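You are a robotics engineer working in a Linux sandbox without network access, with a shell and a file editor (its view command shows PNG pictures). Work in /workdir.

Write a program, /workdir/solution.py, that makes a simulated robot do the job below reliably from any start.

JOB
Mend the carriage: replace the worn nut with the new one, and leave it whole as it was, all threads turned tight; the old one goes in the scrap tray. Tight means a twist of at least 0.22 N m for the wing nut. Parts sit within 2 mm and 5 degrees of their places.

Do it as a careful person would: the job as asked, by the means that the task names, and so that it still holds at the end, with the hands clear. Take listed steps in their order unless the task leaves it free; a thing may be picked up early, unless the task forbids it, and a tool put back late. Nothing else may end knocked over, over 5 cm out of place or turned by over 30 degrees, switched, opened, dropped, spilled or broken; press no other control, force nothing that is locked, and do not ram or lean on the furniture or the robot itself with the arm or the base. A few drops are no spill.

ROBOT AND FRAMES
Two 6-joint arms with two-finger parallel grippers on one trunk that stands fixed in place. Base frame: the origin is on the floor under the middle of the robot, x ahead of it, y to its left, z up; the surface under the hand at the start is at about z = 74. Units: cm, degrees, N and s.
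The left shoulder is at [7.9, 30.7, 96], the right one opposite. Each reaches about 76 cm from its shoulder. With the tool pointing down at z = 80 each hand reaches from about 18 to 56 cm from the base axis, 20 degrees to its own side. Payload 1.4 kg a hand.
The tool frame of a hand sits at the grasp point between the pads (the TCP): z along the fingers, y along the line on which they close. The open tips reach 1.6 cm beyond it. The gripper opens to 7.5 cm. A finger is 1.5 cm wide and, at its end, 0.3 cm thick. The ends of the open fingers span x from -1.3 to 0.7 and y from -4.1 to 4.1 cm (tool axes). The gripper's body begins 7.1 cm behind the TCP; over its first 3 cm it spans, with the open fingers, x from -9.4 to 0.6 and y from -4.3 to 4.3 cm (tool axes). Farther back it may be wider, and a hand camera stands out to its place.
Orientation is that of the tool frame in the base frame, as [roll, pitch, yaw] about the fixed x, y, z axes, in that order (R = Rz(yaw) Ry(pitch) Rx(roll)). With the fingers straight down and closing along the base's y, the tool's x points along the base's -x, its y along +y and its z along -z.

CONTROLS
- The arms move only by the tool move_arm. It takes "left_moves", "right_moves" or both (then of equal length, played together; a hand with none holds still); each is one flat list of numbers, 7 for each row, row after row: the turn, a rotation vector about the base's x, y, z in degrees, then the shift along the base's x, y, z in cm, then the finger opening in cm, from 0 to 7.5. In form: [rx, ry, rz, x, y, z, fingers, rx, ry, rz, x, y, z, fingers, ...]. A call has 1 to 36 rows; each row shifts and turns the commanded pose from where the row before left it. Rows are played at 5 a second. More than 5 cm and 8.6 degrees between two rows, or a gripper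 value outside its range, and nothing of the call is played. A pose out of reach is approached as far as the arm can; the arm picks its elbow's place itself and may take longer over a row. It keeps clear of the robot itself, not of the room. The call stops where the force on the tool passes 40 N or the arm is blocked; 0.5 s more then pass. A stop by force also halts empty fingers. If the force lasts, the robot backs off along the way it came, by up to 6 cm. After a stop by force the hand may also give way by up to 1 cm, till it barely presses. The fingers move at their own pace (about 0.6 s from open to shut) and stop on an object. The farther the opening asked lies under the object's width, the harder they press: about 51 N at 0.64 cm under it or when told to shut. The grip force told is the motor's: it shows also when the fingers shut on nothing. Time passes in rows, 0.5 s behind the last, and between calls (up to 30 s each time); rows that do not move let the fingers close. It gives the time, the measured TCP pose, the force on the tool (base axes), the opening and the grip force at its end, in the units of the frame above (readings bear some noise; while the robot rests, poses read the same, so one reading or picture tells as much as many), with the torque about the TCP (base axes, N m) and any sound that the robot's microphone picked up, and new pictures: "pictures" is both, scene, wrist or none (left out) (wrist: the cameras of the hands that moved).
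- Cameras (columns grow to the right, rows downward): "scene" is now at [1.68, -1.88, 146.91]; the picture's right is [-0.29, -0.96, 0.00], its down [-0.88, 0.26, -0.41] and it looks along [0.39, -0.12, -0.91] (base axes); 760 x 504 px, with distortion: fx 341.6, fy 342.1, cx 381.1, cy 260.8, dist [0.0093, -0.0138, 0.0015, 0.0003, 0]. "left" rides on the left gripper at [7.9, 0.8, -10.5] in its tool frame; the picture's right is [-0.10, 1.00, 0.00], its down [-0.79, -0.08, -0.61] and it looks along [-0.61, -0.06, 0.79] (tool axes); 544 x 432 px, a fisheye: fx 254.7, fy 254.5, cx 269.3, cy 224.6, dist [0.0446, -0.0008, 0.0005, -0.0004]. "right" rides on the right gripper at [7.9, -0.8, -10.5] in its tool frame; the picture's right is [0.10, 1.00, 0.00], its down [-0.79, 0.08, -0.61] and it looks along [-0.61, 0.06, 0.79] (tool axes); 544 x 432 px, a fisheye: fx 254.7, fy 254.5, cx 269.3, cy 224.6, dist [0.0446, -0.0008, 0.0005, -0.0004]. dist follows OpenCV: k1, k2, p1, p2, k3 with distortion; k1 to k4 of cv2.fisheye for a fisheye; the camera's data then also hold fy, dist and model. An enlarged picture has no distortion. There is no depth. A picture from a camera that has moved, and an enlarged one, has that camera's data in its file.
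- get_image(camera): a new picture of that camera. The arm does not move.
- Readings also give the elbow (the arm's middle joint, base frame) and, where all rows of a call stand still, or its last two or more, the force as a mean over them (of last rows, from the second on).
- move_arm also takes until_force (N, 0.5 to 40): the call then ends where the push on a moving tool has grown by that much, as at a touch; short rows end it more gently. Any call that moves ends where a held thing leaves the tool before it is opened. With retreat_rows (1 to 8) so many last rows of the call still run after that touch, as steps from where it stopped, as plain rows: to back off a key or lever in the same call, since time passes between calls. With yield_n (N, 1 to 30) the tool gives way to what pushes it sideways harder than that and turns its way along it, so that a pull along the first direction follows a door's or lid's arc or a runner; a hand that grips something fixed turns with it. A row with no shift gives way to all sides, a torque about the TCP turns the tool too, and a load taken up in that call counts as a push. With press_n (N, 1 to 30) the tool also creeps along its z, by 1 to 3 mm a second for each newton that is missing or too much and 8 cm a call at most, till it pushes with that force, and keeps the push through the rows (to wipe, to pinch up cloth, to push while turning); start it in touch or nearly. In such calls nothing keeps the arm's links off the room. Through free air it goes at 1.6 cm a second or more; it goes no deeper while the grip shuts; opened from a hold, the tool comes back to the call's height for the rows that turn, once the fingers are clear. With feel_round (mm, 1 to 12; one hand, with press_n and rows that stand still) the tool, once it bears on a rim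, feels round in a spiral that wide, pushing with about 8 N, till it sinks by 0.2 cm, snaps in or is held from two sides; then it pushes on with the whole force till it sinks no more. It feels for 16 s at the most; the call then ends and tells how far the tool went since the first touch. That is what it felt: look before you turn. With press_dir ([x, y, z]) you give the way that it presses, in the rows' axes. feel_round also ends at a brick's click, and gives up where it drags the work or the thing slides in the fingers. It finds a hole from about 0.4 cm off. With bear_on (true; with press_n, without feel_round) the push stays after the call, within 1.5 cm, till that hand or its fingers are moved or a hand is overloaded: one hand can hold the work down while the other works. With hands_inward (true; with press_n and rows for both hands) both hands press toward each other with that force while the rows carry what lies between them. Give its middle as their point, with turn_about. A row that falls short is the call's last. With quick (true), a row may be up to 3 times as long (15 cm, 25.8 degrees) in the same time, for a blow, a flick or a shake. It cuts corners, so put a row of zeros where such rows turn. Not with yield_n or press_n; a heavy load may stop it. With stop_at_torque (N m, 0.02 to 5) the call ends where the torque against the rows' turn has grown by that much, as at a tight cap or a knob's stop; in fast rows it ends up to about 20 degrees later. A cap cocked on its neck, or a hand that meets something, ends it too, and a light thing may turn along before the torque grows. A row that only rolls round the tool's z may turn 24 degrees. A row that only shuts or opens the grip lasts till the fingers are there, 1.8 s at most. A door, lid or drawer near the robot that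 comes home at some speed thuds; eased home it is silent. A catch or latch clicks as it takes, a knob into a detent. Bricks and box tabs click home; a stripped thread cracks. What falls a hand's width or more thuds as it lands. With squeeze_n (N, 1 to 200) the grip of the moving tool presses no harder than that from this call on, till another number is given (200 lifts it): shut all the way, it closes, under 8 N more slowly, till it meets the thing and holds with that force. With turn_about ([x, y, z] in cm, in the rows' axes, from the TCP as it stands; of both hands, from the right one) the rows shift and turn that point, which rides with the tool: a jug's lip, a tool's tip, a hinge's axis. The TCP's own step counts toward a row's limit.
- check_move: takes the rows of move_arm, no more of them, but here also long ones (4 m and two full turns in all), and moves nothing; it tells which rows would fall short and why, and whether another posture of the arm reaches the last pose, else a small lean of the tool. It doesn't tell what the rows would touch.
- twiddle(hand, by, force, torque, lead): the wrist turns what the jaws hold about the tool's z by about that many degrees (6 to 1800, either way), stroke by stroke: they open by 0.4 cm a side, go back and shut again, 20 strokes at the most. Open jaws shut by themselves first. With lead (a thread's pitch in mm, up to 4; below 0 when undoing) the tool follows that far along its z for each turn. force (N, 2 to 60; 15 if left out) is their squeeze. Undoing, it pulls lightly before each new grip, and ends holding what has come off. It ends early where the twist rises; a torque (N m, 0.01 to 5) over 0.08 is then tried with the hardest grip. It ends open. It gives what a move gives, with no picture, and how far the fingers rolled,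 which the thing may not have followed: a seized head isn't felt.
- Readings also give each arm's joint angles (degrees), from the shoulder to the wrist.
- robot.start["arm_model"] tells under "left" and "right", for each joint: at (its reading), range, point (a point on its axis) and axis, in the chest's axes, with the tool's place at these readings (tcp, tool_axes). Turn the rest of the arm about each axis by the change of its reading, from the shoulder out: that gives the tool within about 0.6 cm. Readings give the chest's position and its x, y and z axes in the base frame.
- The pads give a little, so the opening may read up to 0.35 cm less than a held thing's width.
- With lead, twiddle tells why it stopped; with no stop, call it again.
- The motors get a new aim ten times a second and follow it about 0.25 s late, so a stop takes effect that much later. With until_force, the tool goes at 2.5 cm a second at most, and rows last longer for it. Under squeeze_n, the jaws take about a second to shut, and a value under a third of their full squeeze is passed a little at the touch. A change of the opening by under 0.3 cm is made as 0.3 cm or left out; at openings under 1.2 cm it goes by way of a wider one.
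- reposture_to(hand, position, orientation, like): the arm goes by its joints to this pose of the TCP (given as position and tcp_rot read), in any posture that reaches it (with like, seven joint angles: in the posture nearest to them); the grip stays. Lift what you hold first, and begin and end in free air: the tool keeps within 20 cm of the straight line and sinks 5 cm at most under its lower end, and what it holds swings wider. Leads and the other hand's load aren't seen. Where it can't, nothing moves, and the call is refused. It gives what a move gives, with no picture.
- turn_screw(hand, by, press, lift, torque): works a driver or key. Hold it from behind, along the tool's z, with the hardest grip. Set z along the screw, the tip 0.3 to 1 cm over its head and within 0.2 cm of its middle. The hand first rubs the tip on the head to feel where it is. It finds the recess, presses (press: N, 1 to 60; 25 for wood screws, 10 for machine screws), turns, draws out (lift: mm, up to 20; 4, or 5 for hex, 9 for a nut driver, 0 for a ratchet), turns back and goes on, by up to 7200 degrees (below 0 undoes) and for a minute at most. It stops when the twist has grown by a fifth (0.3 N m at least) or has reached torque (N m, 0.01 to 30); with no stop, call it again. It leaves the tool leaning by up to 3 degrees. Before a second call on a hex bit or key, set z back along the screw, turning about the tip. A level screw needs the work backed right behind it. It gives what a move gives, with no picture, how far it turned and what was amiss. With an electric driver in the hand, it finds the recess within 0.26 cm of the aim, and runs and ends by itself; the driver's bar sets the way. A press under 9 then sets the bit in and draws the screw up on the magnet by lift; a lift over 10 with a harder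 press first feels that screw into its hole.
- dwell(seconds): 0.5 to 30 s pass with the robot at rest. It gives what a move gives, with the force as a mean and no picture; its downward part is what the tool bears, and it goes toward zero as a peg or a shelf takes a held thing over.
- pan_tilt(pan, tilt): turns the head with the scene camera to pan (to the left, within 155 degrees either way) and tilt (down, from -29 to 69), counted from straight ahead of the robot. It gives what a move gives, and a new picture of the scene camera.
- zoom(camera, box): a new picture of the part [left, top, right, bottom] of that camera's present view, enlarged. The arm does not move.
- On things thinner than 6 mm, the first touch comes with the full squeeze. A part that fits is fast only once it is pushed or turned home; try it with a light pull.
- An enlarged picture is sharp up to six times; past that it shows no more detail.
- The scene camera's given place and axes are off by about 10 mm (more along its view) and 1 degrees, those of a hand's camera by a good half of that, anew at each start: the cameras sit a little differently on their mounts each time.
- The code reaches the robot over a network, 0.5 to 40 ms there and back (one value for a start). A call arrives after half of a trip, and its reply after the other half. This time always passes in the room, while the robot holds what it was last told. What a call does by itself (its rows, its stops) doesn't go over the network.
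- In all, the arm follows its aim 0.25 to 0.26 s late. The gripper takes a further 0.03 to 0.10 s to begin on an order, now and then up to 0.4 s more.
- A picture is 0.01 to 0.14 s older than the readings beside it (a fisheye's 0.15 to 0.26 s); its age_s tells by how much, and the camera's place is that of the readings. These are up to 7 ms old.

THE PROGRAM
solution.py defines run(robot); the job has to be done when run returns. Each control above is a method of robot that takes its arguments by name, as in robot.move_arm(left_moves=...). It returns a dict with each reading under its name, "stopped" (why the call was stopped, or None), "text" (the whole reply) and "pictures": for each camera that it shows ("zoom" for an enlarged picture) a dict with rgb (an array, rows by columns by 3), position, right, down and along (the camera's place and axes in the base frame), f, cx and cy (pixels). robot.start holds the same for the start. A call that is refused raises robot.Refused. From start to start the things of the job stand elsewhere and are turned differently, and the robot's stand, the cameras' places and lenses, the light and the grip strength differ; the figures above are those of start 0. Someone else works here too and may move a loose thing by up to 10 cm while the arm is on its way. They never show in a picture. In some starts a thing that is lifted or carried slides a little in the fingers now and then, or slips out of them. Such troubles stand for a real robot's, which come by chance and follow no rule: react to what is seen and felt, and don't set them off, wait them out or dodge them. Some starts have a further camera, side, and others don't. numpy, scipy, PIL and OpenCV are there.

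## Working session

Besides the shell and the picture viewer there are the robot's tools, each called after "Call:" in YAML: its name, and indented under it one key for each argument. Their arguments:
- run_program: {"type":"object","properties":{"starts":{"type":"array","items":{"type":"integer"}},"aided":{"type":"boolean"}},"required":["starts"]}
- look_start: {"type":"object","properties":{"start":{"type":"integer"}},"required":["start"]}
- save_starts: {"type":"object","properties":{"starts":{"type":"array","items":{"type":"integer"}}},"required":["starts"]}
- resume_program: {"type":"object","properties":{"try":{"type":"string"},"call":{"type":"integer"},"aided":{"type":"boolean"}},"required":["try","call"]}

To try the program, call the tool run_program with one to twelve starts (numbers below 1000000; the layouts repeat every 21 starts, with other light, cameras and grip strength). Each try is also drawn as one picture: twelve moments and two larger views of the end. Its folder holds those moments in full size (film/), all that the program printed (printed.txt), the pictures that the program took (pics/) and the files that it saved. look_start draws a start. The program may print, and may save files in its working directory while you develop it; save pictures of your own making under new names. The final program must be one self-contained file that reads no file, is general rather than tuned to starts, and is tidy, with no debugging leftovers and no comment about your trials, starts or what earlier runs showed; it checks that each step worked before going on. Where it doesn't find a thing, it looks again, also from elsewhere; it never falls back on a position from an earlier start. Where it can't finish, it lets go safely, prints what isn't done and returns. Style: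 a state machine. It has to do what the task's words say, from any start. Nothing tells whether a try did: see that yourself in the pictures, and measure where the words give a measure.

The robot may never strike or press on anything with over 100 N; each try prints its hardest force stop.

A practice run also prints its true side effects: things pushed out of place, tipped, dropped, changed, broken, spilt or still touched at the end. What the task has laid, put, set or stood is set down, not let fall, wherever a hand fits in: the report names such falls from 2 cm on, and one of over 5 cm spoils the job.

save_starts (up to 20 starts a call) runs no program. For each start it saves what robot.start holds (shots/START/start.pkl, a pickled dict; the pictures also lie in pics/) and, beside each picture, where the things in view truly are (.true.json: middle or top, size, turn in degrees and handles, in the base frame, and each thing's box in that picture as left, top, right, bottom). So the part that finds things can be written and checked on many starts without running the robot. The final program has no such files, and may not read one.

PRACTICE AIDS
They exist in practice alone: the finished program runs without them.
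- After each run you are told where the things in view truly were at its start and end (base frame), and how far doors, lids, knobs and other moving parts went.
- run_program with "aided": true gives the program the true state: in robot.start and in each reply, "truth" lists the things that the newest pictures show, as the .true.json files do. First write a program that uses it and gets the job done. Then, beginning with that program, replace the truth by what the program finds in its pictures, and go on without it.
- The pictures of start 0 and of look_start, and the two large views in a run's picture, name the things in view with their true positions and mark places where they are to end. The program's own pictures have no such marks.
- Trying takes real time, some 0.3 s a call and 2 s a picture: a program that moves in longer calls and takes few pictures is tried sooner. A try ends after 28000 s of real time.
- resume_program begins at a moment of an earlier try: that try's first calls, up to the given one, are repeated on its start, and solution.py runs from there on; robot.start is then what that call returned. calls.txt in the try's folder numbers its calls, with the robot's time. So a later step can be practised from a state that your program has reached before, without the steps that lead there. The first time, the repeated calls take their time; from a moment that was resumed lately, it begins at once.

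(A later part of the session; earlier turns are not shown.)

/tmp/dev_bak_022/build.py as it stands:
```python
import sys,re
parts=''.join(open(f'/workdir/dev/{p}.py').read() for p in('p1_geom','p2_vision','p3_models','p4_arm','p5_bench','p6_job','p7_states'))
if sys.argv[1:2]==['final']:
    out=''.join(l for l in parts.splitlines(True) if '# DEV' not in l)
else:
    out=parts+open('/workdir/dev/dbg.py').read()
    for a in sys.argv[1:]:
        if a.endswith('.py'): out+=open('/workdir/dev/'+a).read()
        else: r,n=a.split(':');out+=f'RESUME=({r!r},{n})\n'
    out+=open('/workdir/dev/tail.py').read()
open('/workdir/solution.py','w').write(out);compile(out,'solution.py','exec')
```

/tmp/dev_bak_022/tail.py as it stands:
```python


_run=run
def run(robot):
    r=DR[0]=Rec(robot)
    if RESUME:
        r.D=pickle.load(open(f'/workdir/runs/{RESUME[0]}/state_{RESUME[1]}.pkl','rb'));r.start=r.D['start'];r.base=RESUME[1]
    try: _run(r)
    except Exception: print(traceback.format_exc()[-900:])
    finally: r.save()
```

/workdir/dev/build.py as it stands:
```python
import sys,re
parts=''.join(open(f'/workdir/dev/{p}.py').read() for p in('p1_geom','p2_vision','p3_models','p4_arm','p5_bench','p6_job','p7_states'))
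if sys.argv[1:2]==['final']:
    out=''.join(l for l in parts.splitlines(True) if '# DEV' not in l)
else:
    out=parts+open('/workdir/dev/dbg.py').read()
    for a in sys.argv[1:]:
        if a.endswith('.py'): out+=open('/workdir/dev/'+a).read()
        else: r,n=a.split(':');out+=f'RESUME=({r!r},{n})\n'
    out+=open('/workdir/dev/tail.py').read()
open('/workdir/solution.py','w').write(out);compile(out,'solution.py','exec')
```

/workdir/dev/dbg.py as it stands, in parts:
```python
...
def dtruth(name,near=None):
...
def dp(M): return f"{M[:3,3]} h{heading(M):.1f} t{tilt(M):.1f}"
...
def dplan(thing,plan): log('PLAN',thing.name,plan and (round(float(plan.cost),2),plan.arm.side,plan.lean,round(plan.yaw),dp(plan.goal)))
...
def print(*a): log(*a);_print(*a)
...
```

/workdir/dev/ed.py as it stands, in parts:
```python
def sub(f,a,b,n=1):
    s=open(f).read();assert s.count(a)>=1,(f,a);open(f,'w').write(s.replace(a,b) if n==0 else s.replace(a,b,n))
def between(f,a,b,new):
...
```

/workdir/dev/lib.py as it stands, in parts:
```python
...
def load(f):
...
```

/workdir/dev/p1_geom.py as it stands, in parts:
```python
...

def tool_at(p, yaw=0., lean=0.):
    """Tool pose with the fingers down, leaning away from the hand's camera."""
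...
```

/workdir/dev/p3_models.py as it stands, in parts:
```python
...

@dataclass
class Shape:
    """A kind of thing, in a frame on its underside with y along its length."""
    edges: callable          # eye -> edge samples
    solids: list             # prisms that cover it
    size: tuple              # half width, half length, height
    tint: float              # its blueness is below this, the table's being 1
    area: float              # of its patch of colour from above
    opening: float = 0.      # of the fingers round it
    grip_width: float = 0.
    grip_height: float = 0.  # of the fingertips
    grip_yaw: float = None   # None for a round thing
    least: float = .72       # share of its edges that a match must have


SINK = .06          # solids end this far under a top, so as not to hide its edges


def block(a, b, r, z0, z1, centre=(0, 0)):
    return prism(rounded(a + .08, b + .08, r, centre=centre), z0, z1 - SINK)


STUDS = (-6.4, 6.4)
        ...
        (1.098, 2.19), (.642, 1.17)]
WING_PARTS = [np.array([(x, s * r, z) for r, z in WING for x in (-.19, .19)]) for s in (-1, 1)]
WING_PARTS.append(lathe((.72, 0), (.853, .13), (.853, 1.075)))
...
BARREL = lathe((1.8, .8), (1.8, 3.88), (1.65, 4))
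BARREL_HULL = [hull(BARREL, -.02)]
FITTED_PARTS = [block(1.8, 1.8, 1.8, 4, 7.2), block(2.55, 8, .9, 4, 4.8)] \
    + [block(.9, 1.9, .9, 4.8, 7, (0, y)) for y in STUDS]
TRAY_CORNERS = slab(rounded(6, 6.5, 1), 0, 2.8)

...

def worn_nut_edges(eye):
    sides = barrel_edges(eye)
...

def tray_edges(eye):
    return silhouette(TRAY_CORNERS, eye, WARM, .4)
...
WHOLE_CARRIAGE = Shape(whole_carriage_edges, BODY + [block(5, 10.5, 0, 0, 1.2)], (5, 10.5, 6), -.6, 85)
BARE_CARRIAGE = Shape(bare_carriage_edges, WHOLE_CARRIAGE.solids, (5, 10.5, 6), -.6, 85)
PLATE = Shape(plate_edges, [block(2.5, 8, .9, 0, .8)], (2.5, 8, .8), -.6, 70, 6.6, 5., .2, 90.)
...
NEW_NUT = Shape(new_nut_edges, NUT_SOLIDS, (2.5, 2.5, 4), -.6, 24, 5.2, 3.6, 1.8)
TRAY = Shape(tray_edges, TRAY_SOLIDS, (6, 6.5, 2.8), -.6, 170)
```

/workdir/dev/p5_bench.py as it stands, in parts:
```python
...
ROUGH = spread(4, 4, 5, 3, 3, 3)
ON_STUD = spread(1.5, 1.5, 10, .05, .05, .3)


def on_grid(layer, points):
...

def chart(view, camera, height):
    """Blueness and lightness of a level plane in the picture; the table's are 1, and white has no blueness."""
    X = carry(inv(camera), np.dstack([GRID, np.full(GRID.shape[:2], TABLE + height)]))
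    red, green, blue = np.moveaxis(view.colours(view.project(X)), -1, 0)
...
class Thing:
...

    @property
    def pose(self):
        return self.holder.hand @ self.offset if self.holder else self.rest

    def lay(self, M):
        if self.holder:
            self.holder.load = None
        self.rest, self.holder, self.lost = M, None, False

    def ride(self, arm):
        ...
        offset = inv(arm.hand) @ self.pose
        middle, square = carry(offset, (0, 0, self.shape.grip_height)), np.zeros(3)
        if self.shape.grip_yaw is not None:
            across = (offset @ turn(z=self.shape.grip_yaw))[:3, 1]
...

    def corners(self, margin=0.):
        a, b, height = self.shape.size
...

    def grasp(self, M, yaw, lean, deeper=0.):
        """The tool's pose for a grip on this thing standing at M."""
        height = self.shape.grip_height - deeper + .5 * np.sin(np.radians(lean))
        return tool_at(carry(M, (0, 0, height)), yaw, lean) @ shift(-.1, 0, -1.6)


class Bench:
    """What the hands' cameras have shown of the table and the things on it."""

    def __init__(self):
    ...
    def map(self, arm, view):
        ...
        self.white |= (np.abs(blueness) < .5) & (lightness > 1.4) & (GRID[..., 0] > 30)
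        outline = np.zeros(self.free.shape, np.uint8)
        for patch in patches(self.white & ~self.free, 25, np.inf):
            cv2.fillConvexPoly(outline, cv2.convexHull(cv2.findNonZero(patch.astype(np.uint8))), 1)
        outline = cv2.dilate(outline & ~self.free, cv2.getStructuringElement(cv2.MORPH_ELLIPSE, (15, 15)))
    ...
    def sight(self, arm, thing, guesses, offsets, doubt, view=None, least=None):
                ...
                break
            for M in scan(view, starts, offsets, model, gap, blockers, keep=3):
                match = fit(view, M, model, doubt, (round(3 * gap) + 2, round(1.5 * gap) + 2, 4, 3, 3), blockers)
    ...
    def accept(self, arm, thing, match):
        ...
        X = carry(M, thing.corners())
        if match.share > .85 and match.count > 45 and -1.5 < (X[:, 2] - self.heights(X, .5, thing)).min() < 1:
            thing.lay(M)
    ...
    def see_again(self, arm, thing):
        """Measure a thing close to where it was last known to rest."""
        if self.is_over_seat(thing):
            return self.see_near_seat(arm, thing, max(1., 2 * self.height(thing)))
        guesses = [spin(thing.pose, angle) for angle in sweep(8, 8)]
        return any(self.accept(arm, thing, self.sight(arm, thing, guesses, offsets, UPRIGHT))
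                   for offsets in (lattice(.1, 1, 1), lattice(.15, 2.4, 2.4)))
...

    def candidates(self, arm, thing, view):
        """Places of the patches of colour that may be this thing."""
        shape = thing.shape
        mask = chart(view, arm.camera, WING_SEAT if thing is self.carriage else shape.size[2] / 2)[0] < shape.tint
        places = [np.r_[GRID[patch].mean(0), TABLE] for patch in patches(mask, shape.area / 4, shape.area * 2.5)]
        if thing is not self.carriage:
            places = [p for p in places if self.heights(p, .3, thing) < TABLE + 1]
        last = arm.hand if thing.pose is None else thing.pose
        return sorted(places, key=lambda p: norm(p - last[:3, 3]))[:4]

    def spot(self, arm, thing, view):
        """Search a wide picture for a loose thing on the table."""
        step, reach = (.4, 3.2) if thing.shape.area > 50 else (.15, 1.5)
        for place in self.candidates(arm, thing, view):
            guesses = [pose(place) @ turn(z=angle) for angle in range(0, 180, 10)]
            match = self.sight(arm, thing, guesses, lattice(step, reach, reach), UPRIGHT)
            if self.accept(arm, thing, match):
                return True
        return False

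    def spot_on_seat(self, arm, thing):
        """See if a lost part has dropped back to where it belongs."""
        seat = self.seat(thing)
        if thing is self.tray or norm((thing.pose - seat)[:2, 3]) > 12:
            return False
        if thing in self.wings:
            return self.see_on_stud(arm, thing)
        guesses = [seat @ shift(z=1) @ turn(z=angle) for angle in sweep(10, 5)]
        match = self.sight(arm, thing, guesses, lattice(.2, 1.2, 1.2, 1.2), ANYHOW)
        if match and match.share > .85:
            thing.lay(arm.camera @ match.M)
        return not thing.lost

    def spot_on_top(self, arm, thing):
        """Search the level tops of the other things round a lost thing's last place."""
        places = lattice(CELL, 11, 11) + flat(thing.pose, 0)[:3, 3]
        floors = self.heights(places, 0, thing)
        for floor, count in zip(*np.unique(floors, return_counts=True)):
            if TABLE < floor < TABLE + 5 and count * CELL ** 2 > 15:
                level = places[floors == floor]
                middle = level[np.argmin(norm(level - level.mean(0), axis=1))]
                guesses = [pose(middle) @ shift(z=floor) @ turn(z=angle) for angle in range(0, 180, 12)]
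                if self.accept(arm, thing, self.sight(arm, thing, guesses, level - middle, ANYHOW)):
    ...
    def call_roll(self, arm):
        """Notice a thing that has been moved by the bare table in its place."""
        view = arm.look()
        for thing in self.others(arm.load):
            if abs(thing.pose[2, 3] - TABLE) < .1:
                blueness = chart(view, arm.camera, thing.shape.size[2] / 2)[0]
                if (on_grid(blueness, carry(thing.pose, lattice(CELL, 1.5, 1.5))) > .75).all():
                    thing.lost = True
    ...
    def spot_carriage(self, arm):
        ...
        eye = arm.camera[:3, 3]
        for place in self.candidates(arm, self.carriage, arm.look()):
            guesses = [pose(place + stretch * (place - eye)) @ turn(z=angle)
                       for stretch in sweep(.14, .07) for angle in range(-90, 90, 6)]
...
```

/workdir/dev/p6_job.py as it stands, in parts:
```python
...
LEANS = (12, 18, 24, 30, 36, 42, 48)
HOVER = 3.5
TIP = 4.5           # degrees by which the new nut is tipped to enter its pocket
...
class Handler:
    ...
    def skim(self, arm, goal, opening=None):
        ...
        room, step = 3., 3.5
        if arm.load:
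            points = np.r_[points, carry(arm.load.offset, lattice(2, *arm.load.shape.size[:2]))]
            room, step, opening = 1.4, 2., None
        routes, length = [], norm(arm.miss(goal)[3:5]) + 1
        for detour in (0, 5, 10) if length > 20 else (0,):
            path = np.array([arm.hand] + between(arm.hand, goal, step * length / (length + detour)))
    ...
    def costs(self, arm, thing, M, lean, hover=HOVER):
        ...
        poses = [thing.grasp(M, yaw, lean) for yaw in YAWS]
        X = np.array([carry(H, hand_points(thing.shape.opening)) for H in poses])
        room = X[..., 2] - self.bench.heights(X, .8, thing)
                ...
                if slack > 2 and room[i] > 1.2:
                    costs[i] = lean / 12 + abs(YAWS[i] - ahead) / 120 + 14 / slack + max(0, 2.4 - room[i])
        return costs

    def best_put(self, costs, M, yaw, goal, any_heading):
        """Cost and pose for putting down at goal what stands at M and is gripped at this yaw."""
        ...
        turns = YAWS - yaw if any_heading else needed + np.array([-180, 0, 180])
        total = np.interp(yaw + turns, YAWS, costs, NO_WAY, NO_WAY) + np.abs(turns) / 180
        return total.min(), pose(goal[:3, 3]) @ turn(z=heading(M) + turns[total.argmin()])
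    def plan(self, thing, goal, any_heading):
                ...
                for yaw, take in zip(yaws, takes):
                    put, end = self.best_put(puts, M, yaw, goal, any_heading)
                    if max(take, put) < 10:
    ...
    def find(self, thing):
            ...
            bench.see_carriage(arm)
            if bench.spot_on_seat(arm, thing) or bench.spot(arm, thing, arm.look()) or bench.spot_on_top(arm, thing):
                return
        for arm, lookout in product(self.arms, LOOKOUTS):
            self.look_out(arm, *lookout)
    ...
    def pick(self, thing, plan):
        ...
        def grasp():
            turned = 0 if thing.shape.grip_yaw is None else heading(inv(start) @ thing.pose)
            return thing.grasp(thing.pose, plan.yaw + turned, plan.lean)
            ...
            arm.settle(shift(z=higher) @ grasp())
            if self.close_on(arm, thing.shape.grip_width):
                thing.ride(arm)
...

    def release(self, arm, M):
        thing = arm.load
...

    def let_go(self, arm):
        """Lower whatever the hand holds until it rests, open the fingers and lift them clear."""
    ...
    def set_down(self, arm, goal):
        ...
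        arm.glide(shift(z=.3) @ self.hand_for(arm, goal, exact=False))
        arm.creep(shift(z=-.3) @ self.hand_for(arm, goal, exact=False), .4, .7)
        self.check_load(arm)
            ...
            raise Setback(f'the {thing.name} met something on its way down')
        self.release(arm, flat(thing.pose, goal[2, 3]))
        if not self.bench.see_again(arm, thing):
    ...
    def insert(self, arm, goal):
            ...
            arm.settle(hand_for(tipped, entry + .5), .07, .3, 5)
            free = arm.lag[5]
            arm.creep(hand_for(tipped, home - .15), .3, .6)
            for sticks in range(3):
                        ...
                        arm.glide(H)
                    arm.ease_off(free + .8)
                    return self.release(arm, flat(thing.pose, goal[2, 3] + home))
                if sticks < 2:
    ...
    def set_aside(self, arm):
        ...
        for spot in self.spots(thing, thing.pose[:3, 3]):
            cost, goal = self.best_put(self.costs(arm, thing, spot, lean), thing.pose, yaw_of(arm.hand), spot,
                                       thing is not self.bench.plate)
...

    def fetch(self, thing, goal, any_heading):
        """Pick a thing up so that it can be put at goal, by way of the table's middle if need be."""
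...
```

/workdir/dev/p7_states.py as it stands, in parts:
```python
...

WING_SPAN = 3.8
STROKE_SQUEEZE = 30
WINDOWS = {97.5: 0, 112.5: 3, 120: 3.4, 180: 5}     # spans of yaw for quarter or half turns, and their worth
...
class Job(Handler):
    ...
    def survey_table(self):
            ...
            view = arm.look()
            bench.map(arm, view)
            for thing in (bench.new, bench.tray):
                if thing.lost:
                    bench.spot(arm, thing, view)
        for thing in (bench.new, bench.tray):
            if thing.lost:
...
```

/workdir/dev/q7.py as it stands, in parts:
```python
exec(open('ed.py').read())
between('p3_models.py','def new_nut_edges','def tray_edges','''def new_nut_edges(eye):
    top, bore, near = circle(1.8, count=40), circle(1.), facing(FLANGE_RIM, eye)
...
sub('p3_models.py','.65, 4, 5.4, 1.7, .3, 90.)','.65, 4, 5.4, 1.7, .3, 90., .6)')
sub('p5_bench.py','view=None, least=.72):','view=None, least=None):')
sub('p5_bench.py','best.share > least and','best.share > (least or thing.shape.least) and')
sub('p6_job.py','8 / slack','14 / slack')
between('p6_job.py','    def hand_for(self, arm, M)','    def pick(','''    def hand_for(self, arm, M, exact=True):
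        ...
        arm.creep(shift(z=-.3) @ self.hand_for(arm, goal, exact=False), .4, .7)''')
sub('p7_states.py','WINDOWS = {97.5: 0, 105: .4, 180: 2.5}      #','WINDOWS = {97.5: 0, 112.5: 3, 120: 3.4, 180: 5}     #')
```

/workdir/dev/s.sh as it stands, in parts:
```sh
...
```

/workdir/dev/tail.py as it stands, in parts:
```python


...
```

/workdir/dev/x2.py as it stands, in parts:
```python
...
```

```bash
cd /workdir/dev && cat > q8.py <<'E'
exec(open('ed.py').read())
# ---- geometry
sub('p1_geom.py','def tool_at(','''def attitudes(most, step=15):
    """Turns that tip a thing in any direction, by up to this many degrees."""
    return [turn(z=way) @ turn(y=angle) @ turn(z=-way) for angle in range(0, most + 1, step)
            for way in np.linspace(0, 360, int(360 / step * np.sin(np.radians(angle))) + 1, endpoint=False)]


def tool_at(''')
# ---- shapes
between('p3_models.py','@dataclass\nclass Shape','SINK =','''@dataclass
class Grip:
    opening: float
    width: float
    height: float            # along the thing's own z
    yaw: float = None        # None for a round thing


@dataclass
class Shape:
    """A kind of thing, in a frame on its underside with y along its length."""
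    edges: callable          # eye -> edge samples
    solids: list             # prisms that cover it
    size: tuple              # half width, half length, height
    tint: float              # its blueness is below this, the table's being 1
    area: float              # of its patch of colour from above
    grip: Grip = None
    side_grip: Grip = None   # for when it has tumbled
    least: float = .72       # share of its edges that a match must have


''')
sub('p3_models.py','''BARREL_HULL = [hull(BARREL, -.02)]
''','''BARREL_HULL = [hull(BARREL, -.02)]
NUT_PARTS = [BARREL, slab(FLANGE_RIM, 0, .8)]
NUT_HULLS = [hull(part, -.02) for part in NUT_PARTS]
''')
between('p3_models.py','def worn_nut_edges','def tray_edges','''def tumbled_nut_edges(eye):
    bores = [rim(circle(1.), z, ANY) for z in (0, 4)]
    return unhidden(np.vstack([silhouette(part, eye, ANY, .25) for part in NUT_PARTS] + bores), eye, NUT_HULLS)


def shows_top(eye):
    return eye[2] > 4 + .15 * norm(eye[:2])


def worn_nut_edges(eye):
    if not shows_top(eye):
        return tumbled_nut_edges(eye)
    sides = barrel_edges(eye)
    return np.r_[sides[sides[:, 2] < 3.8], ring_edges(0)]


def new_nut_edges(eye):
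    if not shows_top(eye):
        return tumbled_nut_edges(eye)
    top, bore, near = circle(1.8, count=40), circle(1.), facing(FLANGE_RIM, eye)
    flange = np.r_[rim(FLANGE_RIM[near], .8, BRIGHT_RED), rim(FLANGE_RIM[~near], .8, WARM)]
    return np.r_[barrel_edges(eye), unhidden(flange, eye, BARREL_HULL),
                 rim(top[facing(top, eye)], 3.88, ANY), rim(bore[~facing(bore, eye)], 3.85, ANY)]


''')
between('p3_models.py','BARE_CARRIAGE = ','TRAY = Shape','''BARE_CARRIAGE = Shape(bare_carriage_edges, WHOLE_CARRIAGE.solids, (5, 10.5, 6), .65, 210)
PLATE = Shape(plate_edges, [block(2.5, 8, .9, 0, .8)], (2.5, 8, .8), -.6, 70, Grip(6.6, 5., .2, 90.))
WING_NUT = Shape(wing_nut_edges, [block(.85, .85, .85, 0, 1.1), block(.2, 1.9, .2, .4, 2.2)], (.85, 1.9, 2.2),
                 .65, 4, Grip(5.4, 1.7, .3, 90.), Grip(5.4, WING_SPAN, 1.6, 0.), .6)
WORN_NUT = Shape(worn_nut_edges, NUT_SOLIDS, (2.5, 2.5, 4), -.3, 24, Grip(5.2, 3.6, 1.8), Grip(6.4, 3.6, 2.8))
NEW_NUT = replace(WORN_NUT, edges=new_nut_edges, tint=-.6)
''')
sub('p3_models.py','WING_PARTS = [np','WING_SPAN = 3.8\nWING_PARTS = [np')
sub('p7_states.py','WING_SPAN = 3.8\n','')
for f in ('p5_bench.py','p6_job.py','p7_states.py'):
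    s=open(f).read()
    for a,b in (('.shape.opening','.grip.opening'),('.shape.grip_width','.grip.width'),('.shape.grip_height','.grip.height'),('.shape.grip_yaw','.grip.yaw')): s=s.replace(a,b)
    open(f,'w').write(s)
# ---- bench
sub('p5_bench.py','''    def lay(self, M):''','''    @property
    def tumbled(self):
        return self.shape.side_grip is not None and tilt(self.rest) > TUMBLED

    @property
    def grip(self):
        return self.shape.side_grip if self.tumbled else self.shape.grip

    def lay(self, M):''')
sub('p5_bench.py','ON_STUD = spread(1.5, 1.5, 10, .05, .05, .3)\n','ON_STUD = spread(1.5, 1.5, 10, .05, .05, .3)\nTUMBLED = 35        # degrees of tilt\n')
between('p5_bench.py','    def grasp(self','\n\nclass Bench','''    def grasp(self, M, yaw, lean, deeper=0.):
        """The tool's pose for a grip on this thing resting at M; the hand follows a small tilt of it."""
        if self.tumbled:
            H = tool_at(carry(M, (0, 0, self.grip.height)), yaw, lean) @ shift(-.1, 0, -.8)
            return shift(z=max(0, TABLE + .1 - carry(H, hand_points(0))[:4, 2].min())) @ H
        upright, height = flat(M, M[2, 3]), self.grip.height - deeper + .5 * np.sin(np.radians(lean))
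        return M @ inv(upright) @ tool_at(carry(upright, (0, 0, height)), yaw, lean) @ shift(-.1, 0, -1.6)
''')
between('p5_bench.py','        outline = np.zeros(self.free.shape, np.uint8)','            cv2.fillConvexPoly','''        self.leaflet[:] = 0
        unknown = self.heights(at_height(0), 3.) == TABLE
        outline = np.zeros(self.free.shape, np.uint8)
        for patch in patches(self.white & ~self.free & unknown, 25, np.inf):
''')
sub('p5_bench.py','def chart(view','''def at_height(height):
    return np.dstack([GRID, np.full(GRID.shape[:2], TABLE + height)])


def chart(view''')
sub('p5_bench.py','X = carry(inv(camera), np.dstack([GRID, np.full(GRID.shape[:2], TABLE + height)]))','X = carry(inv(camera), at_height(height))')
sub('p5_bench.py','blockers, keep=3):','blockers, keep=3 + len(starts) // 200):')
sub('p5_bench.py','''        if match.share > .85 and match.count > 45 and -1.5 <''','''        if match.share > thing.shape.least + .1 and match.count > 45 and -2 <''')
between('p5_bench.py','    def candidates(','    def spot_on_seat','''    def candidates(self, arm, thing, view):
        """Middles of the patches of colour that may be this thing, the nearest to its last place first."""
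        shape = WHOLE_CARRIAGE if thing is self.carriage else thing.shape
        height = WING_SEAT if thing is self.carriage else shape.size[2] / 2
        mask, cells = chart(view, arm.camera, height)[0] < shape.tint, at_height(height)
        if thing is not self.carriage:
            known = placed(hand_solids(arm.width, .5), arm.hand)
            for other in self.others(thing):
                if other.shape.tint < shape.tint + .4:
                    known += placed([hull(other.corners(.3))], other.pose)
            mask[mask] = ~hidden(cells[mask], arm.camera[:3, 3], known)
        middles = [cells[patch].mean(0) for patch in patches(mask, shape.area / 4, shape.area * 2.5)]
        middles = [p for p in middles if not on_grid(self.leaflet, p)]
        last = arm.hand if thing.pose is None else thing.pose
        return sorted(middles, key=lambda p: norm(p - last[:3, 3]))[:4]

    def spot(self, arm, thing, view):
        """Search a wide picture for a loose thing that stands on the table."""
        step, reach = (.4, 3.2) if thing.shape.area > 50 else (.15, 1.5)
        for x, y, _ in self.candidates(arm, thing, view):
            guesses = [shift(x, y, TABLE) @ turn(z=angle) for angle in thing.headings(10)]
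            if self.accept(arm, thing, self.sight(arm, thing, guesses, lattice(step, reach, reach), UPRIGHT)):
                return True
        return False

    def spot_tumbled(self, arm, thing, view):
        """Search a wide picture for a part that leans on something or lies on its side."""
        half, flat_part = thing.shape.size[2] / 2, thing is self.plate
        turns = [R @ turn(z=angle) for R in attitudes(45 if flat_part else 180)
                 for angle in thing.headings(10 if flat_part else 60 if thing.grip.yaw is None else 20)]
        offsets = lattice(.4, 2, 2) if flat_part else lattice(.15, .9, .9)
        for middle in self.candidates(arm, thing, view)[:2]:
            ray = middle + np.linspace(.4, 0, 30)[:, None] * (arm.camera[:3, 3] - middle)
            middle = ray[ray[:, 2] < self.heights(ray, 0, thing) + half + .7][0]
            guesses = [pose(middle) @ R @ shift(z=-half) for R in turns]
            if self.accept(arm, thing, self.sight(arm, thing, guesses, offsets, LOOSE)):
                return True
        return False

''')
sub('p5_bench.py','ROUGH = ','LOOSE = spread(10, 10, 20, 1.5, 1.5, 1.5)\nROUGH = ')
sub('p5_bench.py','''    def corners(self''','''    def headings(self, step):
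        """Guesses at the heading of a lost thing; all of them look the same after half a turn."""
        return np.arange(-90, 90, step) + (0 if self.pose is None else heading(self.pose))

    def corners(self''')
sub('p5_bench.py','for angle in range(0, 180, 12)]','for angle in thing.headings(12)]')
sub('p5_bench.py','''        for place in self.candidates(arm, self.carriage, arm.look()):
            guesses = [pose(place + stretch * (place - eye)) @ turn(z=angle)''','''        for middle in self.candidates(arm, self.carriage, arm.look()):
            guesses = [pose(middle + stretch * (middle - eye)) @ shift(z=-WING_SEAT) @ turn(z=angle)''')
sub('p5_bench.py','''        if self.is_over_seat(thing):
            return self.see_near_seat''','''        if self.is_over_seat(thing) and tilt(thing.pose) < 8:
            return self.see_near_seat''')
sub('p5_bench.py','''        return any(self.accept(arm, thing, self.sight(arm, thing, guesses, offsets, UPRIGHT))''','''        doubt = UPRIGHT if tilt(thing.pose) < 1 else LOOSE
        return any(self.accept(arm, thing, self.sight(arm, thing, guesses, offsets, doubt))''')
# ---- handler
sub('p6_job.py','''            points = np.r_[points, carry(arm.load.offset, lattice(2, *arm.load.shape.size[:2]))]
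''','''            load = np.r_[lattice(2, *arm.load.shape.size[:2]), arm.load.corners()]
            points = np.r_[points, carry(arm.load.offset, load)]
''')
sub('p6_job.py','costs[i] = lean / 12','costs[i] = abs(lean) / 12')
between('p6_job.py','    def best_put(','        total = np.interp','''    def best_put(self, thing, costs, yaw, goal, any_heading):
        """Cost and pose for putting down at goal a thing gripped at this yaw; the plate keeps its ends' places."""
        M, period = thing.pose, 360 if thing is self.bench.plate else 180
        needed = wrap(heading(goal) - heading(M), period)
        turns = YAWS - yaw if any_heading else needed + np.array([-period, 0, period])
''')
sub('p6_job.py','self.best_put(puts, M, yaw, goal, any_heading)','self.best_put(thing, puts, yaw, goal, any_heading)')
sub('p6_job.py','self.best_put(self.costs(arm, thing, spot, lean), thing.pose, yaw_of(arm.hand), spot,','self.best_put(thing, self.costs(arm, thing, spot, lean), yaw_of(arm.hand), spot,')
between('p6_job.py','''            if bench.spot_on_seat(arm, thing) or''','        for arm, lookout in product','''            view = arm.look()
            if bench.spot_on_seat(arm, thing) or bench.spot(arm, thing, view) or bench.spot_on_top(arm, thing) \\
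                    or thing is not bench.tray and bench.spot_tumbled(arm, thing, view):
                return
''')
sub('p6_job.py','heading(inv(start) @ thing.pose)','heading(thing.pose @ inv(start))')
sub('p6_job.py','''            if self.close_on(arm, thing.grip.width):''','''            if self.close_on(arm, thing.grip.width) or thing.tumbled and arm.width > 1:''')
between('p6_job.py','    def release(','    def let_go','''    def release(self, arm, M, free):
        """Open the fingers once the hand's lag is nearly what it was in free air."""
        thing = arm.load
        arm.ease_off(free + .5)
        thing.lay(M)
        arm.grip(thing.grip.opening)
        arm.lift(HOVER)
        self.bench.see_carriage(arm)

''')
sub('p6_job.py','''        arm.creep(shift(z=-.3) @ self.hand_for''','''        free = arm.lag[5]
        arm.creep(shift(z=-.3) @ self.hand_for''')
sub('p6_job.py','self.release(arm, flat(thing.pose, goal[2, 3]))','self.release(arm, flat(thing.pose, goal[2, 3]), free)')
sub('p6_job.py','''                    arm.ease_off(free + .8)
                    return self.release(arm, flat(thing.pose, goal[2, 3] + home))''','''                    return self.release(arm, flat(thing.pose, goal[2, 3] + home), free + .3)''')
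sub('p6_job.py','''    def fetch(self''','''    def swings(self, thing, arm, way):
        """The widest swing of the hand's lean, down (way 1) or up (way -1), that rights a tumbled thing."""
        top = thing.pose[:3, 2]
        yaw = np.degrees(np.arctan2(-way * top[1], -way * top[0]))
        leans = SWING_LEANS[::-way]
        takes = (lean for lean in leans
                 if np.interp(yaw, YAWS, self.costs(arm, thing, thing.pose, lean), NO_WAY, NO_WAY) < 12)
        take = next(takes, None)
        if take is not None:
            for lean, spot in product(leans[::-1], self.spots(thing, np.array([34, arm.sign * 14]))[:3]):
                costs = self.costs(arm, thing, spot, lean)
                if costs.min() < 10 and way * (take - lean) < tilt(thing.pose) + 6:
                    return [Plan(way * (lean - take), arm, take, yaw, thing.grasp(spot, YAWS[costs.argmin()], lean))]
        return []

    def stand_up(self, thing):
        """Take a tumbled thing from its top side and let it go as nearly upright as the hand can lean."""
        for _ in range(5):
            if not thing.tumbled:
                return
            plans = [plan for arm in self.arms for way in (1, -1) for plan in self.swings(thing, arm, way)]
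            if not plans:
                break
            plan = min(plans, key=lambda plan: plan.cost)
            dplan(thing, plan)  # DEV
            self.pick(thing, plan)
            self.travel(plan.arm, shift(z=2) @ plan.goal)
            self.let_go(plan.arm)
            self.find(thing)
        raise Setback(f'the {thing.name} lies on its side')

    def fetch(self''')
sub('p6_job.py','HOVER = 3.5','SWING_LEANS = (-36, -30, -24, -18, -12, 0, 12, 24, 36, 42, 48, 54)\nHOVER = 3.5')
sub('p7_states.py','''            if arm.load:
                self.set_aside(arm)
''','''            if arm.load:
                self.let_go(arm) if arm.load.tumbled else self.set_aside(arm)
        for thing in bench.things:
            self.stand_up(thing)
''')
sub('p7_states.py','''            bench.map(arm, view)
            for thing in (bench.new, bench.tray):
                if thing.lost:
                    bench.spot(arm, thing, view)
''','''            bench.map(arm, view)
            for thing in (bench.new, bench.tray):
                if thing.lost:
                    bench.spot(arm, thing, view)
''')
E
python3 q8.py && python3 build.py x2.py && sed -n '/def recover/,/def give_up/p' p7_states.py
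```

```text
    def recover(self):
        """After a setback: get the hands clear, find what is lost, and put down what they still hold."""
        bench = self.bench
        for arm in self.arms:
            if arm.load:
                try:
                    self.lift_clear(arm)
                    continue
                except Setback as trouble:
                    print(f'recover: {trouble}')
            if not arm.withdrawn:
                self.let_go(arm)
        for thing in bench.things:
            if thing.lost and thing.pose is not None:
                self.find(thing)
        for arm in self.arms:
            if arm.load:
                self.let_go(arm) if arm.load.tumbled else self.set_aside(arm)
        for thing in bench.things:
            self.stand_up(thing)

    def give_up(self, state):
```

```bash
cd /workdir/dev && cat > q9.py <<'E'
exec(open('ed.py').read())
sub('p5_bench.py','return self.shape.side_grip is not None and tilt(self.rest) > TUMBLED','return self.shape.side_grip is not None and self.rest is not None and tilt(self.rest) > TUMBLED')
between('p5_bench.py','''            known = placed(hand_solids''','''        middles = [cells''','''            eye, known = arm.camera[:3, 3], placed(hand_solids(arm.width, .5), arm.hand)
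            for other in self.others(thing):
                if other.shape.tint < shape.tint + .4:
                    known += placed([S - (0, 0, 0, .3) for S in other.shape.solids], other.pose)
            mask[mask] = ~hidden(eye + (cells[mask] - eye) * (eye[2] - TABLE) / (eye[2] - TABLE - height), eye, known)
''')
sub('p7_states.py','''            if arm.load:
                try:''','''            if arm.load and not arm.load.tumbled:
                try:''')
sub('p7_states.py','''                self.let_go(arm) if arm.load.tumbled else self.set_aside(arm)
        for thing in bench.things:
            self.stand_up(thing)
''','''                self.set_aside(arm)
        for thing in bench.things:
            if not (thing is bench.worn and bench.is_scrapped()):
                self.stand_up(thing)
''')
E
python3 q9.py; cat > x4.py <<'E'

def drops(job,which,count,tip=0,seed=0):
    rng=np.random.default_rng(seed+int(time.time()*1000)%100000);b=job.bench
    for k in range(count):
        thing=which(b)
        try:
            plan=job.plan(thing,flat(thing.pose,thing.pose[2,3]),thing is not b.plate) 
            if not plan: print('no plan');break
            job.pick(thing,plan);arm=plan.arm
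            C=b.carriage.pose
            for _ in range(200):
                p=carry(C,(rng.uniform(-9,1),rng.uniform(-12,12),0)) if not tip else np.array([rng.uniform(34,40),rng.uniform(-12,12),TABLE])
                M=pose(p)@turn(z=heading(thing.pose)+rng.uniform(-25,25))
                H=M@inv(thing.offset)
                if tip: H=spin(H,-yaw_of(H)+rng.uniform(-60,60));H=pose(H[:3,3])@H@inv(pose(H[:3,3])) if 0 else H@turn(y=-tip)
                X=np.r_[carry(H,hand_points(arm.width)),carry(H@thing.offset,lattice(1,*thing.shape.size[:2]))]
                H=shift(z=(b.heights(X,2.,thing)+1.4+rng.uniform(0,1.5)-X[:,2]).max())@H
                if arm.slack(H,arm.q)[1]>6: break
            job.travel(arm,H)
            print(f'DROP {k} {thing.name} at call {DR[0].n} from',dp(inv(C)@thing.pose))
            thing.lay(thing.pose);thing.lost=True
            arm.grip(7.5)
            for attempt in range(3):
                try: job.recover();break
                except Setback as e: print('  setback in recover',e,DR[0].n)
            else: break
            print('  recovered at',DR[0].n,dp(thing.pose),dtruth(thing.name,thing.pose))
        except Setback as e:
            print('  setback',e,DR[0].n)
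            job.recover()
    raise SystemError('stop')
E
cat > x5.py <<'E'
Job.seat_new_nut=lambda job: drops(job,lambda b:b.new,8)
E
ls ../runs/032_start192/*.pkl; grep STATE ../runs/032_start192/detail.txt
```

```text
../runs/032_start192/log.pkl
../runs/032_start192/sights.pkl
../runs/032_start192/state_0.pkl
../runs/032_start192/state_26.pkl
../runs/032_start192/state_315.pkl
../runs/032_start192/state_361.pkl
../runs/032_start192/state_401.pkl
../runs/032_start192/state_453.pkl
../runs/032_start192/state_51.pkl
../runs/032_start192/state_514.pkl
../runs/032_start192/state_565.pkl
../runs/032_start192/state_7.pkl
../runs/032_start192/state_768.pkl
../runs/032_start192/state_915.pkl
../runs/032_start192/state_922.pkl
STATE find_carriage call 0 t 0.0 cpu 1
STATE calibrate_arms call 7 t 6.7 cpu 2
STATE survey_table call 26 t 28.0 cpu 4
STATE take_off_wing_nuts call 51 t 50.2 cpu 6
STATE take_off_plate call 315 t 515.4 cpu 23
STATE scrap_worn_nut call 361 t 566.7 cpu 25
STATE seat_new_nut call 401 t 613.3 cpu 27
STATE put_on_plate call 453 t 670.8 cpu 30
STATE put_on_wing_nuts call 514 t 734.7 cpu 32
STATE put_on_wing_nuts call 565 t 787.2 cpu 34
STATE put_on_wing_nuts call 768 t 1072.8 cpu 44
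STATE check_scrap_tray call 915 t 1316.7 cpu 51
STATE clear_hands call 922 t 1325.1 cpu 52
```

```bash
cd /workdir/dev && python3 build.py x4.py x5.py 032_start192:401
```

```text
(no output)
```

Call:
resume_program:
  try: "032_start192"
  call: 401
  aided: true

```text
start 192: the program ran to its end; ended at 924 s after 338 calls; force stops 0; side effects: none; picture: runs/033_start192/film.png
truly, at the start (base frame, cm): new nut middle [52.7, 20.8, 76.0], turned -151.0 degrees; keeper plate middle [48.5, -3.0, 78.4], turned -90.0 degrees; wing nut middle [48.5, 3.4, 79.9], turned -90.0 degrees; wing nut middle [48.5, -9.4, 79.9], turned -90.0 degrees; worn nut middle [48.5, -3.0, 79.2], turned -90.0 degrees; scrap tray top [51.0, -39.0, 74.4], turned -93.0 degrees; scrap tray middle [51.0, -39.0, 75.4], turned -93.0 degrees
truly, at the end (base frame, cm): new nut middle [44.3, 4.7, 77.2], turned -157.0 degrees; keeper plate middle [37.0, -2.4, 74.4], turned -90.0 degrees; wing nut middle [44.6, 14.1, 75.1], turned -22.0 degrees; wing nut middle [49.3, -20.2, 75.1], turned -168.0 degrees; worn nut middle [51.5, -39.1, 76.4], turned -122.0 degrees; scrap tray top [51.0, -39.0, 74.4], turned -93.0 degrees; scrap tray middle [51.0, -39.0, 75.4], turned -93.0 degrees
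DROP 0 new nut at call 20 from [-4.32  7.61  8.2 ] h112.5 t0.8
  setback in recover the new nut was not found 126
  setback in recover the new nut was not found 232
  setback in recover the new nut was not found 338
STOPPED
```

```bash
cd /workdir/dev && ./s.sh 033_start192 18 60 | head -50; python3 - <<'E'
exec(open('lib.py').read())
log=getlog('033_start192')
print([(n,log[n][0]) for n in range(20,50) if log[n][2]['pictures']])
E
```

```text
  [18] l new nut 68 0.97 [ 3.56 24.01  0.79] h118.7 t1.0 held, slid [-0.31 -0.04  0.34  0.03 -0.02  0.07] [([52.2, 21.0, 76.7], -151.0, 1)]
DROP 0 new nut at call 20 from [-4.32  7.61  8.2 ] h112.5 t0.8
  [27] l new nut 22 0.23 [-0.65  1.35  3.09] h-0.6 t4.6  [([44.3, 4.7, 77.2], -157.0, 0)]
  [28] l new nut 101 0.94 [-4.17  7.7   1.21] h112.6 t0.2  [([44.3, 4.7, 77.2], -157.0, 0)]
  [29] l new nut 42 0.40 [-11.51   3.17   0.73] h64.9 t3.5  [([44.3, 4.7, 77.2], -157.0, 0)]
  [30] l new nut 99 0.94 [-4.24  7.72  1.26] h114.4 t0.5  [([44.3, 4.7, 77.2], -157.0, 0)]
  [31] l new nut 54 0.50 [-2.65  2.85  4.45] h176.4 t5.5  [([44.3, 4.7, 77.2], -157.0, 0)]
  [32] l new nut 101 0.94 [-4.16  7.69  1.2 ] h112.3 t0.2  [([44.3, 4.7, 77.2], -157.0, 0)]
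  [37] l new nut 24 0.26 [-0.71  1.11  3.07] h1.1 t3.3  [([44.3, 4.7, 77.2], -157.0, 0)]
  [38] l new nut 99 0.94 [-4.14  7.68  1.18] h112.5 t0.1  [([44.3, 4.7, 77.2], -157.0, 0)]
  [39] l new nut 38 0.37 [-11.48   1.8    0.52] h59.4 t6.2  [([44.3, 4.7, 77.2], -157.0, 0)]
  [40] l new nut 101 0.96 [-4.24  7.66  1.25] h109.9 t0.2  [([44.3, 4.7, 77.2], -157.0, 0)]
  [41] l new nut 59 0.55 [-2.43  1.32  4.1 ] h105.2 t7.1  [([44.3, 4.7, 77.2], -157.0, 0)]
  [42] l new nut 99 0.94 [-4.14  7.68  1.19] h112.3 t0.2  [([44.3, 4.7, 77.2], -157.0, 0)]
  [47] l new nut 18 0.20 [-0.76  1.48  2.93] h-2.2 t6.3  [([44.3, 4.7, 77.2], -157.0, 0)]
  [48] l new nut 101 0.95 [-4.17  7.68  1.18] h112.5 t0.2  [([44.3, 4.7, 77.2], -157.0, 0)]
  [49] l new nut 46 0.43 [-11.41   3.9    0.71] h111.2 t5.9  [([44.3, 4.7, 77.2], -157.0, 0)]
  [50] l new nut 98 0.92 [-4.22  7.74  1.25] h111.1 t0.4  [([44.3, 4.7, 77.2], -157.0, 0)]
  [51] l new nut 49 0.45 [-1.7   3.49  4.38] h106.6 t5.6  [([44.3, 4.7, 77.2], -157.0, 0)]
  [52] l new nut 101 0.95 [-4.17  7.68  1.19] h112.5 t0.2  [([44.3, 4.7, 77.2], -157.0, 0)]
  [55] l carriage 263 0.96 off [ 0.21  0.08  0.12  0.06  0.21 -0.18]
  [57] l new nut 100 0.93 [-4.19  7.71  1.24] h111.8 t0.3  [([44.3, 4.7, 77.2], -157.0, 0)]
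[(25, 'zoom'), (26, 'get_image'), (27, 'zoom'), (28, 'zoom'), (29, 'zoom'), (30, 'zoom'), (31, 'zoom'), (32, 'zoom'), (35, 'zoom'), (36, 'get_image'), (37, 'zoom'), (38, 'zoom'), (39, 'zoom'), (40, 'zoom'), (41, 'zoom'), (42, 'zoom'), (45, 'zoom'), (46, 'get_image'), (47, 'zoom'), (48, 'zoom'), (49, 'zoom')]
```

```bash
cd /workdir/dev && cat > q10.py <<'E'
exec(open('ed.py').read())
between('p5_bench.py','''        if match.share > thing.shape.least + .1''','''            thing.lay(M)''','''        supported = X[:, 2].min() > TABLE - 2 and (X[:, 2] - self.heights(X, .5, thing)).min() < 1
        if supported and match.share > thing.shape.least + .1 and match.count > 45:
''')
E
python3 q10.py; python3 build.py x4.py x5.py 032_start192:401
```

```text
(no output)
```

Call:
resume_program:
  try: "032_start192"
  call: 401
  aided: true

```text
start 192: the program ran to its end; ended at 803 s after 146 calls; force stops 0; side effects: none; picture: runs/034_start192/film.png
truly, at the start (base frame, cm): new nut middle [52.7, 20.8, 76.0], turned -151.0 degrees; keeper plate middle [48.5, -3.0, 78.4], turned -90.0 degrees; wing nut middle [48.5, 3.4, 79.9], turned -90.0 degrees; wing nut middle [48.5, -9.4, 79.9], turned -90.0 degrees; worn nut middle [48.5, -3.0, 79.2], turned -90.0 degrees; scrap tray top [51.0, -39.0, 74.4], turned -93.0 degrees; scrap tray middle [51.0, -39.0, 75.4], turned -93.0 degrees
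truly, at the end (base frame, cm): new nut middle [35.8, -14.0, 76.2], turned 63.0 degrees; keeper plate middle [37.0, -2.3, 74.4], turned -90.0 degrees; wing nut middle [44.6, 14.1, 75.1], turned -22.0 degrees; wing nut middle [49.3, -20.2, 75.1], turned -168.0 degrees; worn nut middle [51.5, -39.1, 76.4], turned -122.0 degrees; scrap tray top [51.0, -39.0, 74.4], turned -93.0 degrees; scrap tray middle [51.0, -39.0, 75.4], turned -93.0 degrees; leaflet middle [73.8, 8.9, 87.3], turned -107.0 degrees
DROP 0 new nut at call 20 from [-8.11 -0.29  3.55] h109.2 t1.1
  recovered at 34 [40.38 -3.58 74.59] h104.2 t12.3 [([41.3, -3.0, 76.5], -166.0, 12)]
DROP 1 new nut at call 55 from [-5.92 -9.64  4.03] h87.9 t0.5
  setback in recover the new nut is not where it was 74
  setback in recover the new nut is not where it was 110
  setback in recover the new nut is not where it was 146
STOPPED
```

```bash
cd /workdir/dev && ./s.sh 034_start192 20 146 | grep -v "carriage\|INSERT" | head -70
```

```text
  [29] r new nut 18 0.17 [-0.76 -0.02  3.08] h4.6 t1.8  [([41.3, -3.0, 76.5], -166.0, 12)]
  [30] r new nut 41 0.45 [-6.59  0.36 -0.25] h104.1 t0.8  [([41.3, -3.0, 76.5], -166.0, 12)]
  [31] r new nut 40 0.37 [-11.61   4.27   0.57] h85.7 t3.9  [([41.3, -3.0, 76.5], -166.0, 12)]
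  [32] r new nut 54 0.51 [-4.88  1.02  1.35] h89.8 t1.6  [([41.3, -3.0, 76.5], -166.0, 12)]
  [33] r new nut 61 0.58 [-2.55 -1.04  4.23] h133.2 t8.1  [([41.3, -3.0, 76.5], -166.0, 12)]
  [34] r new nut 103 0.96 [-7.65  0.01  0.59] h104.4 t12.3  [([41.3, -3.0, 76.5], -166.0, 12)]
  recovered at 34 [40.38 -3.58 74.59] h104.2 t12.3 [([41.3, -3.0, 76.5], -166.0, 12)]
  [38] r new nut 99 0.92 [-7.62  0.03  0.54] h103.5 t12.2  [([41.3, -3.0, 76.5], -166.0, 12)]
  [42] r new nut 101 0.94 [-7.63  0.02  0.55] h103.5 t12.1  [([41.3, -3.0, 76.5], -166.0, 12)]
  [52] r new nut 64 0.90 [-7.69 -0.18  1.36] h105.5 t11.9 held, slid [-0.2   0.06  1.94  0.01  0.05  0.08] [([41.3, -3.2, 77.1], -166.0, 12)]
DROP 1 new nut at call 55 from [-5.92 -9.64  4.03] h87.9 t0.5
  [63] r new nut 16 0.39 [-1.08 -0.25  2.8 ] h-0.7 t3.4  [([35.8, -14.0, 76.2], 63.0, 102)]
  [64] r new nut 42 0.40 [-12.63  -9.98  -0.04] h108.8 t0.8  [([35.8, -14.0, 76.2], 63.0, 102)]
  [65] r new nut 45 0.42 [-11.51  -2.06   0.78] h118.0 t9.9  [([35.8, -14.0, 76.2], 63.0, 102)]
  [66] r new nut 36 0.33 [-4.8  -3.19  1.66] h136.5 t1.8  [([35.8, -14.0, 76.2], 63.0, 102)]
  [67] r new nut 24 0.29 [-1.2  -2.06  4.01] h-2.7 t2.9  [([35.8, -14.0, 76.2], 63.0, 102)]
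  [68] r new nut 100 0.92 [-10.66 -11.25   2.06] h167.9 t102.2  [([35.8, -14.0, 76.2], 63.0, 102)]
PLAN new nut (-84.0, 'left', 48, -11, '[33.16 13.06 77.39] h-127.5 t144.0')
  [73] l new nut 50 0.46 [ -9.54 -12.52   2.26] h121.2 t108.1  [([35.8, -14.0, 76.2], 63.0, 102)]
  [74] l new nut 58 0.54 [ -8.59 -12.54   2.52] h173.2 t113.0  [([35.8, -14.0, 76.2], 63.0, 102)]
  setback in recover the new nut is not where it was 74
  [82] r new nut 35 0.34 [-12.48 -10.15   0.01] h130.0 t1.2  [([35.8, -14.0, 76.2], 63.0, 102)]
  [83] r new nut 35 0.33 [-11.73  -1.82   0.64] h108.7 t11.5  [([35.8, -14.0, 76.2], 63.0, 102)]
  [84] r new nut 25 0.38 [-3.39 -1.08  1.2 ] h-177.3 t1.5  [([35.8, -14.0, 76.2], 63.0, 102)]
  [85] r new nut 29 0.34 [-2.79 -1.39  3.81] h53.9 t2.7  [([35.8, -14.0, 76.2], 63.0, 102)]
  [86] r new nut 71 0.72 [-10.63 -11.47   2.91] h42.9 t108.4  [([35.8, -14.0, 76.2], 63.0, 102)]
  [91] r new nut 29 0.28 [-11.6  -11.58  -0.51] h-149.1 t0.7  [([35.8, -14.0, 76.2], 63.0, 102)]
  [92] r new nut 32 0.30 [-12.39  -1.52   0.76] h150.2 t9.1  [([35.8, -14.0, 76.2], 63.0, 102)]
  [93] r new nut 35 0.39 [-3.38 -5.55  1.27] h-178.5 t1.2  [([35.8, -14.0, 76.2], 63.0, 102)]
  [94] r new nut 38 0.36 [-2.84 -1.25  3.82] h78.9 t3.9  [([35.8, -14.0, 76.2], 63.0, 102)]
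  [95] r new nut 69 0.63 [-10.38 -11.42   2.12] h-143.0 t106.1  [([35.8, -14.0, 76.2], 63.0, 102)]
  [100] r new nut 38 0.36 [-12.6  -10.24  -0.24] h83.0 t0.7  [([35.8, -14.0, 76.2], 63.0, 102)]
  [101] r new nut 30 0.37 [-11.65  -2.41   0.79] h107.5 t8.4  [([35.8, -14.0, 76.2], 63.0, 102)]
  [102] r new nut 44 0.48 [-3.16 -0.15  1.1 ] h74.6 t5.5  [([35.8, -14.0, 76.2], 63.0, 102)]
  [103] r new nut 31 0.31 [-2.78 -1.52  4.15] h-127.6 t4.7  [([35.8, -14.0, 76.2], 63.0, 102)]
  [104] r new nut 97 0.99 [-10.78 -11.37   2.6 ] h42.0 t102.3  [([35.8, -14.0, 76.2], 63.0, 102)]
PLAN new nut (-90.0, 'left', 54, -11, '[33.16 13.06 77.39] h-127.5 t144.0')
  [109] l new nut 82 0.78 [-10.87 -11.51   3.1 ] h41.1 t106.7  [([35.8, -14.0, 76.2], 63.0, 102)]
  [110] l new nut 86 0.82 [-10.88 -11.51   3.12] h40.2 t106.9  [([35.8, -14.0, 76.2], 63.0, 102)]
  setback in recover the new nut is not where it was 110
  [118] r new nut 34 0.33 [-12.35 -10.07  -0.2 ] h-41.8 t1.1  [([35.8, -14.0, 76.2], 63.0, 102)]
  [119] r new nut 26 0.25 [-11.74  -5.35   0.86] h90.8 t2.6  [([35.8, -14.0, 76.2], 63.0, 102)]
  [120] r new nut 27 0.40 [-3.51 -1.14  1.33] h-2.9 t2.8  [([35.8, -14.0, 76.2], 63.0, 102)]
  [121] r new nut 29 0.35 [-2.97 -1.37  3.89] h50.9 t5.0  [([35.8, -14.0, 76.2], 63.0, 102)]
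  [122] r new nut 70 0.71 [-10.61 -11.47   2.84] h76.1 t108.8  [([35.8, -14.0, 76.2], 63.0, 102)]
  [127] r new nut 29 0.28 [-12.36 -10.49  -0.09] h11.5 t0.5  [([35.8, -14.0, 76.2], 63.0, 102)]
  [128] r new nut 26 0.25 [-11.67  -5.09   0.56] h90.9 t5.7  [([35.8, -14.0, 76.2], 63.0, 102)]
  [129] r new nut 38 0.36 [-3.42 -5.36  0.74] h0.6 t8.7  [([35.8, -14.0, 76.2], 63.0, 102)]
  [130] r new nut 45 0.42 [-2.99 -1.18  3.99] h72.0 t4.2  [([35.8, -14.0, 76.2], 63.0, 102)]
  [131] r new nut 84 0.76 [-10.42 -11.38   2.22] h-57.7 t106.2  [([35.8, -14.0, 76.2], 63.0, 102)]
  [136] r new nut 37 0.36 [-12.38 -10.15   0.21] h-10.8 t2.5  [([35.8, -14.0, 76.2], 63.0, 102)]
  [137] r new nut 28 0.26 [-11.64  -5.27   0.59] h89.0 t4.1  [([35.8, -14.0, 76.2], 63.0, 102)]
  [138] r new nut 46 0.49 [-3.26 -1.22  1.37] h-2.4 t5.3  [([35.8, -14.0, 76.2], 63.0, 102)]
  [139] r new nut 32 0.39 [-2.49 -0.37  4.02] h-32.9 t3.4  [([35.8, -14.0, 76.2], 63.0, 102)]
  [140] r new nut 89 0.98 [-10.79 -11.38   2.61] h41.1 t102.2  [([35.8, -14.0, 76.2], 63.0, 102)]
PLAN new nut (-90.0, 'left', 54, -11, '[33.16 13.06 77.39] h-127.5 t144.0')
  [145] l new nut 81 0.77 [-10.84 -11.47   3.13] h30.7 t107.0  [([35.8, -14.0, 76.2], 63.0, 102)]
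  [146] l new nut 83 0.80 [-10.86 -11.47   3.15] h39.7 t107.1  [([35.8, -14.0, 76.2], 63.0, 102)]
  setback in recover the new nut is not where it was 146
STOPPED
```

```bash
cd /workdir/dev && python3 t4.py 034_start192:68 034_start192:73 034_start192:86 034_start192:104 034_start192:109 034_start192:122; ./s.sh 034_start192 68 75
```

```text
  [68] r new nut 100 0.92 [-10.66 -11.25   2.06] h167.9 t102.2  [([35.8, -14.0, 76.2], 63.0, 102)]
PLAN new nut (-84.0, 'left', 48, -11, '[33.16 13.06 77.39] h-127.5 t144.0')
  [73] l new nut 50 0.46 [ -9.54 -12.52   2.26] h121.2 t108.1  [([35.8, -14.0, 76.2], 63.0, 102)]
  [74] l new nut 58 0.54 [ -8.59 -12.54   2.52] h173.2 t113.0  [([35.8, -14.0, 76.2], 63.0, 102)]
  setback in recover the new nut is not where it was 74Traceback (most recent call last):
  File "/workdir/dev/t4.py", line 22, in <module>
    run,*n=arg.split(':');b,a,t,s,v,log=rebuild(run,*map(int,n))
                                        ~~~~~~~^^^^^^^^^^^^^^^^^
  File "/workdir/dev/t4.py", line 8, in rebuild
    a=Arm(Fake(log),s['side']);a.hand,a.mount,a.width=s['hand'],s['mount'],s['width']
          ~~~~^^^^^
  File "<string>", line 39, in __init__
  File "<string>", line 37, in pic
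KeyError: 'file'
```

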